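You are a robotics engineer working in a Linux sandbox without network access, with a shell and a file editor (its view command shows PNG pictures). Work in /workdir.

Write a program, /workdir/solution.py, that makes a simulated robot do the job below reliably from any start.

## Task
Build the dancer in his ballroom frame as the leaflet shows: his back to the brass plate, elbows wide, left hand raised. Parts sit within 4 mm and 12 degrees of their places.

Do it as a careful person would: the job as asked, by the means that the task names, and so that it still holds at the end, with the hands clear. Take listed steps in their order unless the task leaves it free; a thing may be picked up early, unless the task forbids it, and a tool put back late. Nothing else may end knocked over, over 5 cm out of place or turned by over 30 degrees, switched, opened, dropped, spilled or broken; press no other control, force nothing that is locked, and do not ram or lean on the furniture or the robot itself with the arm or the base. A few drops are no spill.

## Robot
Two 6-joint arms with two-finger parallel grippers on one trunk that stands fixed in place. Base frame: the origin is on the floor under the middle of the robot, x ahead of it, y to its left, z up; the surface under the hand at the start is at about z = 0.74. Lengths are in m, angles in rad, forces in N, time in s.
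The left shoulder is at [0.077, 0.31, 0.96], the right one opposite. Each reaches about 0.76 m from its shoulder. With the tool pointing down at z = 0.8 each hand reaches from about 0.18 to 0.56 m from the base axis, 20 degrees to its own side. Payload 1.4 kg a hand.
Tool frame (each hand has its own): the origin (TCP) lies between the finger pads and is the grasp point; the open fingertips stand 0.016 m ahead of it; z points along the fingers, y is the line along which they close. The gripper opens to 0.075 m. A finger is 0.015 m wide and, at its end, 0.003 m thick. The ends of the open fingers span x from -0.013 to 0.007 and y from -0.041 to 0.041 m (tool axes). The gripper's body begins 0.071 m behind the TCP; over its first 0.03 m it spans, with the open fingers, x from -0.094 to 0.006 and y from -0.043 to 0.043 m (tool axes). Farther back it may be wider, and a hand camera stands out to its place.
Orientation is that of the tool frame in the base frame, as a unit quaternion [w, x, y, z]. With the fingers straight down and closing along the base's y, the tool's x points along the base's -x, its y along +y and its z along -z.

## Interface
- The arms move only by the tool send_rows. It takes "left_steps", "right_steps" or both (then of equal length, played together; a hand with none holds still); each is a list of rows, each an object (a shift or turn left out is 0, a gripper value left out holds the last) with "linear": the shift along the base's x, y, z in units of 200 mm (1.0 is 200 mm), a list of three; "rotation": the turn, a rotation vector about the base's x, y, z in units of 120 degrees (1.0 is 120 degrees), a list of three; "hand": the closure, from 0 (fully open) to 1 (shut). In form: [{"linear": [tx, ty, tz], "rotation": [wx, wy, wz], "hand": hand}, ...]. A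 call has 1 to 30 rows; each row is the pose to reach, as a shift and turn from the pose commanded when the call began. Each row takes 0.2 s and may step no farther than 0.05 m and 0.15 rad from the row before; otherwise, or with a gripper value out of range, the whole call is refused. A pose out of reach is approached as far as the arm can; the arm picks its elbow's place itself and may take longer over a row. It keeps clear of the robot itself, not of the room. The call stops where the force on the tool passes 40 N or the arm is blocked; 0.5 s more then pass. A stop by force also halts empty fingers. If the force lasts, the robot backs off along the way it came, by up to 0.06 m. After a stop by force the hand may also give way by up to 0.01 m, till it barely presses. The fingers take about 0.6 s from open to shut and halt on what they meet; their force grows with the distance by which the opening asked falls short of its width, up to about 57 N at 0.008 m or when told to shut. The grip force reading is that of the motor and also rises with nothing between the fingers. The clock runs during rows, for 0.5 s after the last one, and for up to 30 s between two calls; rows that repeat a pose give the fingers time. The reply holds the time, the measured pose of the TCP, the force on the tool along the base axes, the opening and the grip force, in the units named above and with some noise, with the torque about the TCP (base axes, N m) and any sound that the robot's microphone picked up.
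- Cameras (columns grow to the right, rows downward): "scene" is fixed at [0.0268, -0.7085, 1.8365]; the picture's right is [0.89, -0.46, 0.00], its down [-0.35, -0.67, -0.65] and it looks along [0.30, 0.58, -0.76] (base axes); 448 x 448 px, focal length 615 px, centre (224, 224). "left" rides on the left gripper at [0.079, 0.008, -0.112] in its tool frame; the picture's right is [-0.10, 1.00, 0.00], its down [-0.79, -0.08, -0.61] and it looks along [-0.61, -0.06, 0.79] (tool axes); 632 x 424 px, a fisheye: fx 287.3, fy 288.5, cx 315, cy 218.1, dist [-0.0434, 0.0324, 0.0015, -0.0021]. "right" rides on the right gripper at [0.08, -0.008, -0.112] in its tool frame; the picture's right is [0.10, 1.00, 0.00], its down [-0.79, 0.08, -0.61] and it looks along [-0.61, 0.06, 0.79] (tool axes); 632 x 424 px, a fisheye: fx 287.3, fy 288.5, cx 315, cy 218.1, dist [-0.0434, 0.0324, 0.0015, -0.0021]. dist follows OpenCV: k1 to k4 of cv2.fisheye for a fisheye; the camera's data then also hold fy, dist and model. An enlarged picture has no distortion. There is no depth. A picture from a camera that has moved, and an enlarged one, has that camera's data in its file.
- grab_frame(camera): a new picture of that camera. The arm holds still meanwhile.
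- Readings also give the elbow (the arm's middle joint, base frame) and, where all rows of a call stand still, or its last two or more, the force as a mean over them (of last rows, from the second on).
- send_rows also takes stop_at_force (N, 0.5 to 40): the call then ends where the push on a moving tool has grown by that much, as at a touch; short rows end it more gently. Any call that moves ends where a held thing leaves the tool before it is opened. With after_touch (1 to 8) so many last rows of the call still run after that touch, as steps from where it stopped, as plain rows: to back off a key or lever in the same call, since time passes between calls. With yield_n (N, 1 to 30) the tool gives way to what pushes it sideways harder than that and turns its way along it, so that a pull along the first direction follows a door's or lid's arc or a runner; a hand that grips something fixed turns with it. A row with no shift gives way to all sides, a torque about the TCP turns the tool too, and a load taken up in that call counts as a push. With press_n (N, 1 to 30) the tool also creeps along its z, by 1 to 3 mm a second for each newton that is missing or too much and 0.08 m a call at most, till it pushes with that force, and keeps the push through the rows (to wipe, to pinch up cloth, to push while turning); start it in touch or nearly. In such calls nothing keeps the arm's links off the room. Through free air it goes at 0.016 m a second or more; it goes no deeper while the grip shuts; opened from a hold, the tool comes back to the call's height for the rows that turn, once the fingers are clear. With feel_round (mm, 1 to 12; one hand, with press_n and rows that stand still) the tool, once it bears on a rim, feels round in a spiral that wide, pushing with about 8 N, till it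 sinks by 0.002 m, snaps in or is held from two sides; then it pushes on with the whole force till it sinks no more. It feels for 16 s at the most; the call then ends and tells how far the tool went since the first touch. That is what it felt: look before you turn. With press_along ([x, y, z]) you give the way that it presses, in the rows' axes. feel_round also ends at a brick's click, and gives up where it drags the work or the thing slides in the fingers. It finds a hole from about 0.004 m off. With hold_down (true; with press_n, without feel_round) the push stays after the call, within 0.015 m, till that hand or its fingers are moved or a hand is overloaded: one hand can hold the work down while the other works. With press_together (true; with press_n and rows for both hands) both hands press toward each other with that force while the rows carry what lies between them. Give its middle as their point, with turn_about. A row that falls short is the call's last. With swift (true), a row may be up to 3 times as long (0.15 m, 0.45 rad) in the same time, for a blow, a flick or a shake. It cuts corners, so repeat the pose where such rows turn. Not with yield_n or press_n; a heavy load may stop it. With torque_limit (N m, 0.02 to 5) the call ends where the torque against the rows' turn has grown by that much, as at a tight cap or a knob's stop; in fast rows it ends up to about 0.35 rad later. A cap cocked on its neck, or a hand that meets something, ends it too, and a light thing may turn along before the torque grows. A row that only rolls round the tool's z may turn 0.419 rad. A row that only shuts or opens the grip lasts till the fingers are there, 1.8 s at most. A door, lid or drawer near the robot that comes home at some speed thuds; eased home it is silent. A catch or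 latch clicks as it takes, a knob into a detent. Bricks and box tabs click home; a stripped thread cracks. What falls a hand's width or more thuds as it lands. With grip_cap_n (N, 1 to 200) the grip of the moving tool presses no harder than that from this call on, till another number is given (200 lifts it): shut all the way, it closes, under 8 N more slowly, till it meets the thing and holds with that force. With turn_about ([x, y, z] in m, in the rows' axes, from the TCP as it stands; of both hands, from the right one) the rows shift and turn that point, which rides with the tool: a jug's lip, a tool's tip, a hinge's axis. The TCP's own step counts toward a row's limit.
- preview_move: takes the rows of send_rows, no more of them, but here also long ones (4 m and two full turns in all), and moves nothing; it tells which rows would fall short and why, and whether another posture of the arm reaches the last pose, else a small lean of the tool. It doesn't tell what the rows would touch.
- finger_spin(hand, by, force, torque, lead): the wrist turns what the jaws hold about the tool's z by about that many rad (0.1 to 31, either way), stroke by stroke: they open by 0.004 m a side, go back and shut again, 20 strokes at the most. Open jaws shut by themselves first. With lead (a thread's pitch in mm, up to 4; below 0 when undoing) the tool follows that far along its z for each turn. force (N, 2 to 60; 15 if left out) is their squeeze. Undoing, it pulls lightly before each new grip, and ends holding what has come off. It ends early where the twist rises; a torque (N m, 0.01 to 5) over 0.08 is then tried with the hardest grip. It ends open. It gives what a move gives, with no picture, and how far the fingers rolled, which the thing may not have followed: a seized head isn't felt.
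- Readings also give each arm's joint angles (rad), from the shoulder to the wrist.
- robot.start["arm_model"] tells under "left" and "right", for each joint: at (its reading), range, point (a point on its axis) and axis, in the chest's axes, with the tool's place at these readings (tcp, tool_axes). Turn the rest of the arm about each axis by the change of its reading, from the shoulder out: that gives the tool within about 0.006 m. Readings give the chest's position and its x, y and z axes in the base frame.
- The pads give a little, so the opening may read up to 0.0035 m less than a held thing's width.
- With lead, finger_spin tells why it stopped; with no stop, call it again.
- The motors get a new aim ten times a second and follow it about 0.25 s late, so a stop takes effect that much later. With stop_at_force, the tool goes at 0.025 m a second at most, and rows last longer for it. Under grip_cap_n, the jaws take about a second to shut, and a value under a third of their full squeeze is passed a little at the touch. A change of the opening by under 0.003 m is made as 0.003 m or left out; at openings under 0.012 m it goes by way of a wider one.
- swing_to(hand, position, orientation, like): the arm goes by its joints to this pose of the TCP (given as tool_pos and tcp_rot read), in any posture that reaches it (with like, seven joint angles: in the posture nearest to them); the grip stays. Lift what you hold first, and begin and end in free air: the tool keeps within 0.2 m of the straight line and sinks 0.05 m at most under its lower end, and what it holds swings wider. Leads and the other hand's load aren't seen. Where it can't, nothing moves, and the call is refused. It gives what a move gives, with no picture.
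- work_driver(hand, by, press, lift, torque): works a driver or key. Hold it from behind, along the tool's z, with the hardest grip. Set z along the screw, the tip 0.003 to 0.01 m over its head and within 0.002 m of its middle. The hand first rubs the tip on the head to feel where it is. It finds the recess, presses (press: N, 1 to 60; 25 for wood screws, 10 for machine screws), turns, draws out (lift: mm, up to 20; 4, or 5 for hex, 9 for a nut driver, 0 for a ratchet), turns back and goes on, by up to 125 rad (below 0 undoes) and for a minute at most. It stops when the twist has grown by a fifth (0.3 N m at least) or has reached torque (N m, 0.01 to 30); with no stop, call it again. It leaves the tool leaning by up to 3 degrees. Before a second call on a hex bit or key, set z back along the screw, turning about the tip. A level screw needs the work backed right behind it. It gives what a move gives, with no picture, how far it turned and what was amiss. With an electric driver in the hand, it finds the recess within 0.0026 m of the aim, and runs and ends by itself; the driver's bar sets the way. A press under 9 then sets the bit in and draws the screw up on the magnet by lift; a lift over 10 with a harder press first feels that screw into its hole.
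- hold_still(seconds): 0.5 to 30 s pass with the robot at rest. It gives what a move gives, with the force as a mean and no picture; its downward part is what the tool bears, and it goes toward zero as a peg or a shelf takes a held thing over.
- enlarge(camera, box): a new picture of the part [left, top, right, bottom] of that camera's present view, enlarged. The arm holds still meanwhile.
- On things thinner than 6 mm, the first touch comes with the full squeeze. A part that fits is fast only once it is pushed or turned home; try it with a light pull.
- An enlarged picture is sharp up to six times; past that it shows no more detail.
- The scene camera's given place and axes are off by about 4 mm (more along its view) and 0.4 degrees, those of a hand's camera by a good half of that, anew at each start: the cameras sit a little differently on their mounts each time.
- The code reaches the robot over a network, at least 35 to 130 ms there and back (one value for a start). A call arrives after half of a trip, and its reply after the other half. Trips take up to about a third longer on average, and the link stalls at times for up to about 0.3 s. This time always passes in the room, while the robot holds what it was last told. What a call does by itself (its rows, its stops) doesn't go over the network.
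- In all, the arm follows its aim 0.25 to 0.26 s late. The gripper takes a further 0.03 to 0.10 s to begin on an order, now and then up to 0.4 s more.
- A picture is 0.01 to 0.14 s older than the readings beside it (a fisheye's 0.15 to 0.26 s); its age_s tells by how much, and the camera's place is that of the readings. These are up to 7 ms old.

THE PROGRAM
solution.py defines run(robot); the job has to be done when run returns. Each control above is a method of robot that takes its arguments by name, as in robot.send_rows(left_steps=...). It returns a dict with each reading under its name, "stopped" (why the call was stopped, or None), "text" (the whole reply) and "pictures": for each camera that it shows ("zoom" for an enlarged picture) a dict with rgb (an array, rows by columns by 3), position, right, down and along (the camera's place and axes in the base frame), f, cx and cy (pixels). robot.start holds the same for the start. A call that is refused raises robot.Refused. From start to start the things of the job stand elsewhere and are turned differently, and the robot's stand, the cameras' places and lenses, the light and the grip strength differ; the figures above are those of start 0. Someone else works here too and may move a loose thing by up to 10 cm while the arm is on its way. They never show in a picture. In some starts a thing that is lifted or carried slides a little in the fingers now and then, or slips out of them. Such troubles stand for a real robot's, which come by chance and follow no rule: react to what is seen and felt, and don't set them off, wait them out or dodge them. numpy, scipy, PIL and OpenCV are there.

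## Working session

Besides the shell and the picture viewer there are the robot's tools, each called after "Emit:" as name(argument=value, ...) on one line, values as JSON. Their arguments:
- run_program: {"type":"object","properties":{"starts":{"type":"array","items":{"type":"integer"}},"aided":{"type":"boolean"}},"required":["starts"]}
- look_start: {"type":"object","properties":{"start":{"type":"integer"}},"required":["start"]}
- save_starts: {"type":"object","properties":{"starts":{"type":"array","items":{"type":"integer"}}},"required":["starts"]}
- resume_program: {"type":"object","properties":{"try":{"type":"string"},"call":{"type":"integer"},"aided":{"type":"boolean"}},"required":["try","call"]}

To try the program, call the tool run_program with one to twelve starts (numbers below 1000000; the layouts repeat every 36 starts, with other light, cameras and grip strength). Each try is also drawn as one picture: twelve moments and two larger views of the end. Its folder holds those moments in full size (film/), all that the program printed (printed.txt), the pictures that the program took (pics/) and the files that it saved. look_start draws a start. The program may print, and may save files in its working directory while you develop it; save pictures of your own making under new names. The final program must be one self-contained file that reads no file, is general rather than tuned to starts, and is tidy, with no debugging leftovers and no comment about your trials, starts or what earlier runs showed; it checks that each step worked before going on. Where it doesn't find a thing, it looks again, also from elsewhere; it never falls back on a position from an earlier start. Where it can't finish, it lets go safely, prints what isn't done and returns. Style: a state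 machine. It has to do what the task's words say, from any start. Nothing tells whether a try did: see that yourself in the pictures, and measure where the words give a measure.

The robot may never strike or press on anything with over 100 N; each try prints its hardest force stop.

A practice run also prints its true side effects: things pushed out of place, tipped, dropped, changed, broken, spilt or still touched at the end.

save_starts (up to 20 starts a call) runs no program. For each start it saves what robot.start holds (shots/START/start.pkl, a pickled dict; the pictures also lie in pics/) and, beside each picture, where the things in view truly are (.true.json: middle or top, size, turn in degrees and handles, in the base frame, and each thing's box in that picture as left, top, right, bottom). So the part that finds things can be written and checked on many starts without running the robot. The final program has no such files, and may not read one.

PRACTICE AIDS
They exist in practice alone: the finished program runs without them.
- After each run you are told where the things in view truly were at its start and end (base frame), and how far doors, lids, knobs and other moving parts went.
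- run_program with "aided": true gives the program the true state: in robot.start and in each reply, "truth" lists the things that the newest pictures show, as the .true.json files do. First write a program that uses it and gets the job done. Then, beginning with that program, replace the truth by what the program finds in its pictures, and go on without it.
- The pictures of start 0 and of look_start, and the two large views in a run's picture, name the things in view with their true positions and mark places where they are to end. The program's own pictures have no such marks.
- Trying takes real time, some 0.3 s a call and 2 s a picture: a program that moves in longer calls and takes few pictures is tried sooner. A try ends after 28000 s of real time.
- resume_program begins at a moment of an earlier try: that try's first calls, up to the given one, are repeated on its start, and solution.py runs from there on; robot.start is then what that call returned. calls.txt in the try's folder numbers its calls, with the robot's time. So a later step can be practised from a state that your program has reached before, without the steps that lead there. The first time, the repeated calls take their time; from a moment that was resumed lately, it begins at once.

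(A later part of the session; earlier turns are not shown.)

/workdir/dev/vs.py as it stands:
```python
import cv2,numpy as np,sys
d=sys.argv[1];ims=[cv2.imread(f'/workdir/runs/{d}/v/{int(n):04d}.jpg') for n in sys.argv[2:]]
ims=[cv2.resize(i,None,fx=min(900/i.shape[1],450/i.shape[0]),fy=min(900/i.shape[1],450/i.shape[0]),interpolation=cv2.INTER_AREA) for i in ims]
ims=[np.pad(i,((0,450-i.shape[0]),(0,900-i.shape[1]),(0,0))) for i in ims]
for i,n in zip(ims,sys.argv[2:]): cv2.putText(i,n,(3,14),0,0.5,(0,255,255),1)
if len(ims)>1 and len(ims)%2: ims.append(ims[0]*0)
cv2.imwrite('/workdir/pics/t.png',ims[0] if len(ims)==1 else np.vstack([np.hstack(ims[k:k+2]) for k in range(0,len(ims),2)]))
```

```bash
cd /workdir; cat runs/024_start2/log.txt | cut -c1-170
```

```text
[286 t=0 real=0 cpu=0 mem=93] ALIGN left shin 
   glided [ -0.    0.3 144.1   3.4   2.4   0.9]
   peg 2 shin:0.89 plinth:0.86 finger:0.91 off [  0.2   1.3 144.4   4.4   1.5  -1.5] hold [-0.2 -0.1  0.5 -2.7  5.3 -6.2]
   glided [  0.6   0.6 139.7   3.1  -3.4  -1.3]
   peg 2 shin:0.90 plinth:0.87 finger:0.56 finger:0.91 off [  0.9   0.8 139.6   3.5   0.7  -2.8] hold [-0.2 -0.1  0.5 -3.7  2.8 -6.9]
[294 t=466 real=16 cpu=1 mem=146] THREAD left shin 
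(0, 0, 0) above [ 1.1 -0.4  2.8 -2.6 -0.3 -3.2] tap [ 0.6  1.  -1.6  9.3 -6.8  2.5]
(0, 0, 2) above [-0.   0.8  2.6 -3.3 -5.2 33.8] tap [ 0.8 -0.3 -2.5  5.8 -9.3 38.2]
(0, 0, -2) above [  0.1  -2.1   1.9   1.2   4.9 -33.1] tap [  0.2   0.1  -2.2   7.2  -2.1 -33.6]
(0, 0, 4) above [-0.4 -0.4  2.7 -4.7 -3.8 70.7] tap [-0.2 -0.5 -6.6  1.6 -3.1 70.9]
(0, 0, -4) above [ -0.7  -0.9   0.6   4.4   5.7 -69.4] tap [  0.7   0.3  -1.    7.3  -8.  -69. ]
   peg 2 shin:0.81 plinth:0.84 finger:0.89 finger:0.40 off [  0.7  -0.4 136.9  -2.5  13.1 -71.9] hold [ -0.   -0.1   0.5  -5.6 -14.1 -10.6]
(0, 0, 6) above [ -0.7  -0.8   2.7  -5.8  -6.  101.5] tap [  0.6  -0.4  -2.6  -0.8 -10.3 107. ]
(0, 0, -6) above [  -0.    -1.     1.4    2.6    6.1 -106.1] tap [   0.8    0.7   -0.7    5.5   -5.8 -100.6]
(0, 0, 0) above [ 0.2  0.1  2.6 -3.6 -5.8 -1.3] tap [ 0.2 -0.4 -1.9  1.2 -5.2  1.3]
(0, 0, 9) above [  1.   -0.9   1.6  -2.9  -1.7 151.6] tap [  1.4   0.4  -1.2   7.1  -9.9 157.8]
(0, 0, -9) above [  -0.7   -0.6    2.4    2.4    5.9 -156.7] tap [   0.4   -0.2   -1.3    6.3   -2.  -153.6]
   peg 2 shin:0.74 plinth:0.81 finger:0.91 finger:0.29 off [   0.6    0.7  137.2    2.4   17.1 -148.3] hold [  0.5  -0.1  -0.3  -1.3 -30.8 -10.1]
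(1, 0, 0) above [ 0.3 -0.2  1.9 -2.3  3.7 -0.3] tap [ 1.3  1.  -1.1  5.7 -6.7  6.4]
(-1, 0, 0) above [-0.6 -0.6  2.7  0.4  0.1  0.8] tap [  0.8  -0.1  -2.1   5.  -10.   -2.5]
(0, 1, 0) above [-0.7  1.2  3.5  0.9 -1.7  2.3] tap [ 0.4  2.8 -0.1  8.7 -4.9  7.8]
(0, -1, 0) above [-0.5 -0.8  1.7 -3.6  1.8  2.9] tap [ 1.3 -0.2 -2.   5.1 -4.6 -2.5]
(2, 0, 0) above [ 2.2 -0.1  3.5  0.6 -3.8  1.3] tap [ 2.5  2.4 -0.  16.3 -6.9  0.2]
   peg 2 shin:0.73 plinth:0.82 finger:0.50 finger:0.36 off [  2.1  -0.1 136.3  -6.4   6.    6.2] hold [  0.4  -0.   -0.7   3.5 -42.1  -8.2]
(-2, 0, 0) above [-1.1 -0.8  1.9 -0.5  8.3 -4.4] tap [  0.3   2.7  -0.1  17.9 -13.2  -3.5]
(0, 2, 0) above [-0.4  2.1  4.4  1.9  0.5  1.1] tap [ 0.4  4.  -0.2 13.4 -6.3  2.3]
(0, -2, 0) above [ 0.2 -0.4  2.4 -0.5 -1.7 -2. ] tap [ 1.1 -0.4 -2.   8.9 -6.8 -0.4]
(0, 0, 0) above [-0.1 -0.   3.1  2.9 -1.2  3.2] tap [ 1.4  0.3 -1.8  1.5 -4.4  0.4]
[360 t=641 real=230 cpu=2 mem=164] END
```

```bash
cd /workdir/dev; ls ../runs/024_start2/v ../runs/024_start2/pics | tr '\n' ' '; python vs.py 024_start2 $(ls ../runs/024_start2/v | sed 's/.jpg//' | sed -n '2p;5p')
```

```text
../runs/024_start2/pics: 325_zoom.json 325_zoom.png 328_zoom.json 328_zoom.png 329_zoom.json 329_zoom.png 332_zoom.json 332_zoom.png 333_zoom.json 333_zoom.png 352_zoom.json 352_zoom.png 353_zoom.json 353_zoom.png 371_zoom.json 371_zoom.png 372_zoom.json 372_zoom.png 391_zoom.json 391_zoom.png 392_zoom.json 392_zoom.png  ../runs/024_start2/v: 0290.jpg 0294.jpg 0312.jpg 0330.jpg 0348.jpg 
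```

View /workdir/pics/t.png

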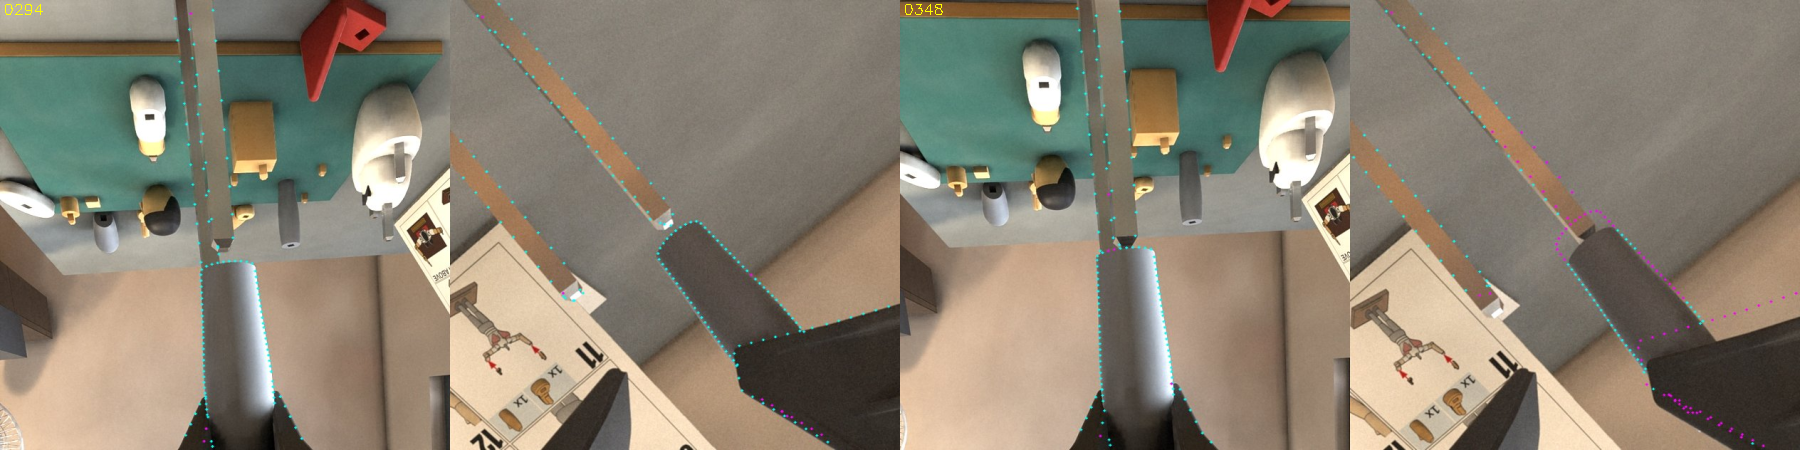

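```bash
cd /workdir; wc -l dev/*.py; cat solution.py
```

```text
   165 dev/a_geom.py
   240 dev/b_shape.py
   312 dev/c_vision.py
   130 dev/d_parts.py
    39 dev/dbg.py
    38 dev/drive.py
    13 dev/e1.py
   162 dev/e_belief.py
     6 dev/ed.py
    77 dev/ex.py
    93 dev/f_space.py
    35 dev/fp.py
   130 dev/g_arm.py
   265 dev/h_room.py
   191 dev/i_match.py
   271 dev/j_find.py
   314 dev/k_plan.py
    33 dev/kin0.py
   276 dev/l_job.py
    26 dev/m_arm.py
    15 dev/m_body.py
    19 dev/m_chest.py
    29 dev/m_grip.py
    13 dev/m_pelvis.py
    30 dev/m_rest.py
    19 dev/m_rest2.py
    27 dev/m_room.py
    16 dev/m_scap.py
     8 dev/m_shoe.py
    17 dev/mod.py
    23 dev/s1.py
     8 dev/s2.py
    51 dev/sfit.py
    11 dev/sheet.py
     5 dev/show.py
    22 dev/sv.py
    19 dev/t1.py
    16 dev/t10.py
    21 dev/t2.py
    11 dev/t3.py
     9 dev/t4.py
    28 dev/t5.py
     9 dev/t6.py
     7 dev/t7.py
     9 dev/t8.py
    31 dev/t9.py
    15 dev/tab.py
    13 dev/u1.py
    36 dev/viz.py
     7 dev/vs.py
  3360 total
import os
os.environ['OMP_NUM_THREADS']=os.environ['OPENBLAS_NUM_THREADS']='1'
import sys;sys.path.insert(0,'/workdir/dev')
import drive
from l_job import *
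def patch(J):
    def thread(J):
        arm=J.arm;L=J.step.length
        off=lambda:(J.off_seat()-np.r_[0,0,L,0,0,0])*1000
        at=lambda h,x,y,yaw:J.bearer.pose@J.plan.goal@pose(about(2,yaw*DEG),(x*MM,y*MM,L+h*MM))@inverse(J.part.T)
        for k,(x,y,yaw) in enumerate([(0,0,a) for a in (0,2,-2,4,-4,6,-6,0,9,-9)]+[(1,0,0),(-1,0,0),(0,1,0),(0,-1,0),(2,0,0),(-2,0,0),(0,2,0),(0,-2,0),(0,0,0)]):
            arm.glide(at(3,x,y,yaw),3*MM);a=off()
            arm.glide(at(-8,x,y,yaw),1.3*MM,free=False);b=off()
            print((x,y,yaw),'above',a,'tap',b)
            arm.glide(at(4,x,y,yaw),3*MM,free=False)
            if k%5==4: J.look_at_peg(3*MM)
    Job.thread=thread
def run(robot):
    drive.drive(robot,resume=('/workdir/runs/020_start2/ck/0286_align.pkl',286),patch=patch)
```

```bash
cd /workdir/dev; cat a_geom.py b_shape.py
```

```text
import functools
import time

import cv2
import numpy as np
from scipy import ndimage
from scipy.linalg import block_diag
from scipy.sparse import csr_matrix
from scipy.sparse.csgraph import dijkstra
from scipy.spatial import ConvexHull, cKDTree
from scipy.spatial.transform import Rotation

cv2.setNumThreads(1)
MM = 0.001
DEG = np.pi / 180
EX, EY, EZ = np.eye(3)


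# ---------------------------------------------------------------- poses (4 x 4 matrices)

def unit(v):
    v = np.asarray(v, float)
    return v / (np.linalg.norm(v, axis=-1, keepdims=True) + 1e-12)


def cross(a, b):
    a, b = np.asarray(a), np.asarray(b)
    return a[..., [1, 2, 0]] * b[..., [2, 0, 1]] - a[..., [2, 0, 1]] * b[..., [1, 2, 0]]


def turn(vector):
    """Rotation matrices of rotation vectors."""
    vector = np.asarray(vector, float)
    if vector.ndim == 1:
        return cv2.Rodrigues(vector)[0]
    return Rotation.from_rotvec(vector).as_matrix()


def turn_vector(matrix):
    return Rotation.from_matrix(matrix).as_rotvec()


def pose(rotation=None, position=(0, 0, 0)):
    rotation = np.eye(3) if rotation is None else np.asarray(rotation, float)
    position = np.asarray(position, float)
    out = np.zeros(np.broadcast_shapes(rotation.shape[:-2], position.shape[:-1]) + (4, 4))
    out[..., :3, :3] = rotation
    out[..., :3, 3] = position
    out[..., 3, 3] = 1
    return out


def inverse(T):
    back = np.swapaxes(T[..., :3, :3], -1, -2)
    return pose(back, -(back @ T[..., :3, 3:])[..., 0])


def apply(T, points):
    points = np.asarray(points, float)
    if T.ndim == 2:
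        return points @ T[:3, :3].T + T[:3, 3]
    return points @ np.swapaxes(T[..., :3, :3], -1, -2) + T[..., None, :3, 3]


def shifted(T, offset):
    out = T.copy()
    out[..., :3, 3] += offset
    return out


def gap(A, B):
    """Distance and angle between two poses."""
    cosine = (np.einsum('...ij,...ij->...', A[..., :3, :3], B[..., :3, :3]) - 1) / 2
    return np.linalg.norm(A[..., :3, 3] - B[..., :3, 3], axis=-1), np.arccos(np.clip(cosine, -1, 1))


def between(A, B, share):
    """Poses that share of the way from A to B."""
    share = np.asarray(share, float)[..., None]
    return pose(turn(turn_vector(B[:3, :3] @ A[:3, :3].T) * share) @ A[:3, :3], A[:3, 3] + (B[:3, 3] - A[:3, 3]) * share)


def grid(*axes):
    """All combinations of the values, one array for each axis."""
    return [values.ravel() for values in np.meshgrid(*axes, indexing='ij')]


def frame(z, x_hint):
    """Rotation with the given z axis and an x axis as near to the hint as can be."""
    z = unit(z)
    y = unit(cross(z, x_hint))
    return np.stack([cross(y, z), y, np.broadcast_to(z, y.shape)], -1)


def about(axis, angle):
    """Rotation matrices about a coordinate axis (0, 1 or 2) for an array of angles."""
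    angle = np.asarray(angle, float)
    out = np.zeros(angle.shape + (3, 3))
    i, j = (axis + 1) % 3, (axis + 2) % 3
    out[..., axis, axis] = 1
    out[..., i, i] = out[..., j, j] = np.cos(angle)
    out[..., j, i] = np.sin(angle)
    out[..., i, j] = -np.sin(angle)
    return out


# ---------------------------------------------------------------- arm kinematics
# Joints: base, shoulder, elbow, wrist pitch, wrist yaw, roll. At zero the upper arm stands up
# and the forearm and the tool point ahead.

BASE = {'left': np.array([0.06, 0.3, 0.96]), 'right': np.array([0.06, -0.3, 0.96])}
JOINT_AXES = (2, 1, 1, 1, 2, 0)
JOINT_OFFSETS = np.array([[0, 0, 0], [0.02, 0, 0], [0, 0, 0.264], [0.245, 0, 0.06], [0.074, 0, 0], [0, 0, 0]])
FLANGE_TO_TOOL = pose([[0, 0, 1], [0, 1, 0], [-1, 0, 0]], [0.1663, 0, -0.044])
JOINT_LOW = np.array([-2.2, -1.536, -1.536, -1.536, -1.536, -2.059])
JOINT_HIGH = np.array([2.2, 2.059, 1.483, 1.536, 1.536, 2.059])


def links(side, q):
    """Poses of the six links and of the tool for joint angles of shape (..., 6)."""
    q = np.asarray(q, float)
    T = pose(position=BASE[side])
    out = []
    for j in range(6):
        T = T @ pose(about(JOINT_AXES[j], q[..., j]), JOINT_OFFSETS[j])
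        out.append(T)
    return out + [T @ FLANGE_TO_TOOL]


def forward(side, q):
    return links(side, q)[-1]


def solve_joints(side, T):
    """Joint angles for tool poses; the elbow is stretched where a pose is out of reach."""
    flange = T @ inverse(FLANGE_TO_TOOL)
    wrist = flange[..., :3, 3] - BASE[side]
    base = np.arctan2(wrist[..., 1], wrist[..., 0])
    R = about(2, -base) @ flange[..., :3, :3]
    pitch = np.arctan2(-R[..., 2, 0], R[..., 0, 0])
    pitch = np.where(pitch < -2, pitch + 2 * np.pi, pitch)
    yaw = np.arcsin(np.clip(R[..., 1, 0], -1, 1))
    roll = np.arctan2(-R[..., 1, 2], R[..., 1, 1])
    r = np.hypot(wrist[..., 0], wrist[..., 1]) - 0.02 - 0.074 * np.cos(pitch)
    z = wrist[..., 2] + 0.074 * np.sin(pitch)
    upper, fore = 0.264, np.hypot(0.245, 0.06)
    cosine = (r * r + z * z - upper ** 2 - fore ** 2) / (2 * upper * fore)
    bend = np.arccos(np.clip(cosine, -1, 1))
    shoulder = np.arctan2(r, z) - np.arctan2(fore * np.sin(bend), upper + fore * np.cos(bend))
    elbow = bend - np.arctan2(0.245, 0.06)
    return np.stack([base, shoulder, elbow, pitch - shoulder - elbow, yaw, roll], -1)


def slack(q):
    """How far (rad) joint angles keep from the joints' limits and from a stretched elbow."""
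    stretch = (q[..., 2] + np.arctan2(0.245, 0.06) - 0.3) / 2
    return np.minimum(np.minimum(q - JOINT_LOW, JOINT_HIGH - q).min(-1), stretch)


def jacobian(side, q, point):
    """Motion (shift, then turn) of a point that rides on the hand, for each joint."""
    frames = links(side, q)
    axes = np.array([frames[j][:3, JOINT_AXES[j]] for j in range(6)])
    origins = np.array([frames[j][:3, 3] for j in range(6)])
    return np.vstack([cross(axes, point - origins).T, axes.T])
from a_geom import *


# ---------------------------------------------------------------- solid shapes

GREY, BLACK, WHITE, WOOD, RED, GREEN, BROWN, STEEL, BRASS, PAPER, BLUE = range(11)
OUTLINE, CREASE, HOLE, PRINT = range(4)


class Piece:
    """A convex body whose skin is stretched over rings of points (mm)."""

    def __init__(self, rings, colour, seen=True, solid=True):
        rings = np.asarray(rings, float) * MM
        middles = rings.mean(1)
        if cross(rings[0, 0] - middles[0], rings[0, 1] - middles[0]) @ (middles[-1] - middles[0]) < 0:
            rings = rings[:, ::-1]
        self.rings, self.colour, self.seen, self.solid = rings, colour, seen, solid
        after = np.roll(rings, -1, 1)
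        walls = unit(cross(after[1:] - rings[:-1], rings[1:] - after[:-1]) * 1e6)
        caps = unit(cross(rings - middles[:, None], after - middles[:, None]).sum(1) * 1e6)
        faces = np.concatenate([np.broadcast_to(-caps[0], walls[:1].shape), walls,
                                np.broadcast_to(caps[-1], walls[:1].shape)])
        self.edges = np.concatenate([np.stack([rings, after, faces[:-1], faces[1:]], 2),
                                     np.stack([rings[:-1], rings[1:], np.roll(walls, 1, 1), walls], 2)]).reshape(-1, 4, 3)
        self.points = rings.reshape(-1, 3)
        planes = ConvexHull(self.points).equations
        self.planes = planes[np.unique(np.round(planes * [30, 30, 30, 3000]), axis=0, return_index=True)[1]]
        self.middle = (self.points.min(0) + self.points.max(0)) / 2
        self.radius = np.linalg.norm(self.points - self.middle, axis=1).max()

    def depth(self, points):
        """How far points lie outside the piece (negative inside)."""
        return (points @ self.planes[:, :3].T + self.planes[:, 3]).max(-1)

    def hides(self, points, eye):
        """Whether the piece lies between each point and the eye."""
        room = -(points @ self.planes[:, :3].T + self.planes[:, 3] + 0.35 * MM)
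        rate = (eye - points) @ self.planes[:, :3].T
        with np.errstate(divide='ignore', invalid='ignore'):
            t = room / rate
        return np.where(rate < 0, t, 0).max(1).clip(0) < np.where(rate >= 0, t, 1).min(1).clip(max=1)

    def skin(self, spacing):
        """Points spread over the surface, with their normals."""
        rings = np.concatenate([self.rings[:1] * 0 + self.rings[0].mean(0), self.rings,
                                self.rings[:1] * 0 + self.rings[-1].mean(0)])
        after = np.roll(rings, -1, 1)
        corners = np.stack([rings[:-1], after[:-1], after[1:], rings[1:]], 2).reshape(-1, 4, 3)
        triangles = np.concatenate([corners[:, :3], corners[:, [0, 2, 3]]])
        normals = cross(triangles[:, 1] - triangles[:, 0], triangles[:, 2] - triangles[:, 0])
        area = np.cumsum(np.linalg.norm(normals, axis=1) / 2)
        count = int(area[-1] / spacing ** 2) + 4
        k = np.arange(count) + 0.5
        pick = np.searchsorted(area, k / count * area[-1])
        u, v = np.sqrt(k * 0.7548777 % 1), k * 0.5698403 % 1
        weights = np.stack([1 - u, u * (1 - v), u * v], 1)
        return np.einsum('ni,nij->nj', weights, triangles[pick]), unit(normals[pick] * 1e9)


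class Mark:
    """A closed line (mm) on a flat face: the rim of a hole, or the border of a print."""

    def __init__(self, corners, normal, kind=HOLE, colour=BLACK):
        corners = np.asarray(corners, float) * MM
        after = np.roll(corners, -1, 0)
        outward = cross(after - corners, normal)
        outward = unit(outward * np.sign(np.sum(outward * (corners - corners.mean(0)), 1))[:, None])
        self.edges = np.stack([corners, after, outward, np.broadcast_to(normal, corners.shape)], 1)
        self.kind, self.colour = kind, colour


class Shape:
    """A rigid thing made of pieces and marks."""

    def __init__(self, *items):
        self.pieces = [item for item in items if isinstance(item, Piece) and item.solid]
        drawn = [item for item in items if isinstance(item, Mark) or item.seen]
        self.edges = np.concatenate([item.edges for item in drawn])
        self.colours = np.concatenate([np.full(len(item.edges), item.colour) for item in drawn])
        self.kinds = np.concatenate([np.full(len(item.edges), getattr(item, 'kind', OUTLINE)) for item in drawn])
        self.sharp = np.sum(self.edges[:, 2] * self.edges[:, 3], 1) < np.cos(50 * DEG)
        self.points = np.concatenate([piece.points for piece in self.pieces])
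        self.hull = self.points[ConvexHull(self.points).vertices]
        self.middle, self.half = (self.points.min(0) + self.points.max(0)) / 2, np.ptp(self.points, axis=0) / 2
        self.radius = np.linalg.norm(self.points - self.middle, axis=1).max()
        self.balls = np.array([[*piece.middle, piece.radius] for piece in self.pieces])
        self.skins, self.field, self.bundles = {}, None, None

    def depth(self, points):
        return np.min([piece.depth(points) for piece in self.pieces], 0)

    def distance(self, points):
        """Like depth, but read from a grid that ends 30 mm around the shape."""
        if self.field is None:
            cell = max(self.radius / 50, 1.3 * MM)
            low, high = self.points.min(0) - 30 * MM, self.points.max(0) + 30 * MM
            axes = [np.arange(a, b + cell, cell, np.float32) for a, b in zip(low, high)]
            layers = np.stack(np.meshgrid(*axes, indexing='ij'), -1)
            self.field = cell, low, np.array([self.depth(layer) for layer in layers], np.float32)
        cell, low, values = self.field
        index = ((points - low) / cell + 0.5).astype(np.int32)
        flat = np.ravel_multi_index(np.moveaxis(index, -1, 0), values.shape, 'clip')
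        return values.ravel()[flat]

    def hides(self, points, eye):
        rays = unit(points - eye)
        to_balls = self.balls[:, :3] - eye
        along = rays @ to_balls.T
        near = (np.sum(to_balls ** 2, 1) - along ** 2 < self.balls[:, 3] ** 2) \
            & (along - self.balls[:, 3] < np.linalg.norm(points - eye, axis=1)[:, None])
        hidden = np.zeros(len(points), bool)
        for k in np.flatnonzero(near.any(0)):
            test = near[:, k] & ~hidden
            if test.any():
                hidden[test] = self.pieces[k].hides(points[test], eye)
        return hidden

    def skin(self, spacing):
        """Points, normals and colours of the outer surface."""
        if spacing not in self.skins:
            found = [(*piece.skin(spacing), piece.colour) for piece in self.pieces]
            points, normals = (np.concatenate([f[i] for f in found]) for i in (0, 1))
            colours = np.concatenate([np.full(len(f[0]), f[2]) for f in found])
            outer = self.depth(points + normals * 0.6 * MM) > 0
            self.skins[spacing] = points[outer], normals[outer], colours[outer]
        return self.skins[spacing]

    def cloud(self):
        """Points on the faces and along the edges, in bundles of 24 neighbours."""
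        if self.bundles is None:
            spacing = float(np.clip(self.radius / 16, 2.5 * MM, 12 * MM))
            points = [self.skin(spacing)[0], self.points]
            for piece in self.pieces:
                for a, b, first, second in piece.edges:
                    if first @ second < 0.7:
                        points.append(np.linspace(a, b, int(np.linalg.norm(b - a) / spacing * 2) + 2)[1:-1])
            points = np.concatenate(points)
            points = points[np.unique(np.round(points / spacing * 2), axis=0, return_index=True)[1]]
            self.bundles = np.array(bundled(points, 24), np.float32)
        return self.bundles

    def lines(self, eye, spacing):
        """The edges that show from the eye: edge numbers, shares along them, and kinds."""
        a, b, first, second = self.edges.transpose(1, 0, 2)
        view = unit(eye - (a + b) / 2)
        f, s = np.sum(first * view, 1), np.sum(second * view, 1)
        body = self.kinds == OUTLINE
        outline = body & (f * s < 0)
        chosen = np.flatnonzero(outline | (body & self.sharp & (f > 0.1) & (s > 0.1)) | (~body & (s > 0.25)))
        lengths = np.linalg.norm(cross(b[chosen] - a[chosen], view[chosen]), axis=1) \
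            * np.where(self.kinds[chosen] == HOLE, 2, 1)
        ends = np.cumsum(lengths)
        at = np.arange(spacing / 2, ends[-1] if len(ends) else 0, spacing)
        k = np.searchsorted(ends, at)
        index = chosen[k]
        kinds = np.where(body[index] & ~outline[index], CREASE, self.kinds[index])
        return index, 1 - (ends[k] - at) / lengths[k], kinds

    def contour(self, eye, spacing):
        """Visible edge points with their tangents, outward directions across the view, kinds and colours."""
        index, share, kinds = self.lines(eye, spacing)
        a, b, first, second = self.edges[index].transpose(1, 0, 2)
        points = a + (b - a) * share[:, None]
        view = unit(points - eye)
        across = unit(cross(view, b - a) * 1e3)
        outward = np.where((kinds <= CREASE)[:, None], first + second, first)
        across *= np.where(np.sum(across * outward, 1) < 0, -1, 1)[:, None]
        keep = ~self.hides(points + across * (kinds == OUTLINE)[:, None] * 0.4 * MM, eye)
        found = dict(points=points, along=cross(across, view), across=across, kinds=kinds,
                     colours=self.colours[index], index=index, share=share)
        return {name: values[keep] for name, values in found.items()}


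def bundled(points, size):
    if len(points) <= size:
        return [np.resize(points, (size, 3))]
    order = np.argsort(points[:, np.ptp(points, axis=0).argmax()])
    cut = max(round(len(points) / 2 / size), 1) * size
    return bundled(points[order[:cut]], size) + bundled(points[order[cut:]], size)


def oval(a, b, power=2.0, count=24):
    t = np.arange(count) * 2 * np.pi / count
    c, s = np.cos(t), np.sin(t)
    return np.stack([a * np.sign(c) * np.abs(c) ** (2 / power), b * np.sign(s) * np.abs(s) ** (2 / power)], 1)


def square(a, b=None, angle=0):
    corners = np.array([[1, 1], [-1, 1], [-1, -1], [1, -1]]) * [a, a if b is None else b]
    return corners @ about(2, angle * DEG)[:2, :2].T


def ring(outline, level, at=(0, 0), axis=2):
    """An outline set across a coordinate axis."""
    return np.insert(np.asarray(outline, float) + at, axis, level, axis=1)


def loft(colour, sections, power=2.0, at=(0, 0), axis=2, count=24):
    """A body with oval sections (level, half width, half depth[, shift, shift])."""
    return Piece([ring(oval(s[1], s[2], power, count) + (s[3:5] if len(s) > 3 else 0), s[0], at, axis)
                  for s in sections], colour)


def lathe(colour, sections, at=(0, 0), axis=2, count=24):
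    return loft(colour, [(level, radius, radius) for level, radius in sections], 2.0, at, axis, count)


def block(colour, x, y, z, seen=True):
    outline = square((x[1] - x[0]) / 2, (y[1] - y[0]) / 2) + [np.mean(x), np.mean(y)]
    return Piece([ring(outline, level) for level in z], colour, seen)


def peg(at, low, high, angle=0, half=3.0, colour=STEEL, tip=(1.4, 2.2)):
    return Piece([ring(square(h, angle=angle), level, at)
                  for level, h in ((low, half), (high - tip[1], half), (high, half - tip[0]))], colour)


def hole(at, level, facing, angle=0, half=3.05):
    return Mark(ring(square(half, angle=angle), level, at), facing * EZ)


def stick(colour, start, end, radii, count=12):
    axes = frame(np.subtract(end, start), [0.3, 0.5, 0.1])
    return Piece([ring(oval(r, r, 2, count), 0) @ axes.T + p for p, r in zip((start, end), radii)], colour)


def hollowed(rings, colour):
    """The pieces of a body that isn't convex along its length."""
    return [Piece(rings, colour, solid=False)] + [Piece(rings[k:k + 2], colour, seen=False) for k in range(len(rings) - 1)]


def rounded(corners, radius):
    """A convex polygon, given anticlockwise, grown by a radius."""
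    corners = np.asarray(corners, float)
    sides = np.roll(corners, -1, 0) - corners
    after = np.arctan2(-sides[:, 0], sides[:, 1])
    before = np.roll(after, 1)
    angles = before[:, None] + ((after - before) % (2 * np.pi))[:, None] * np.linspace(0, 1, 4)
    return (corners[:, None] + radius * np.stack([np.cos(angles), np.sin(angles)], -1)).reshape(-1, 2)
```

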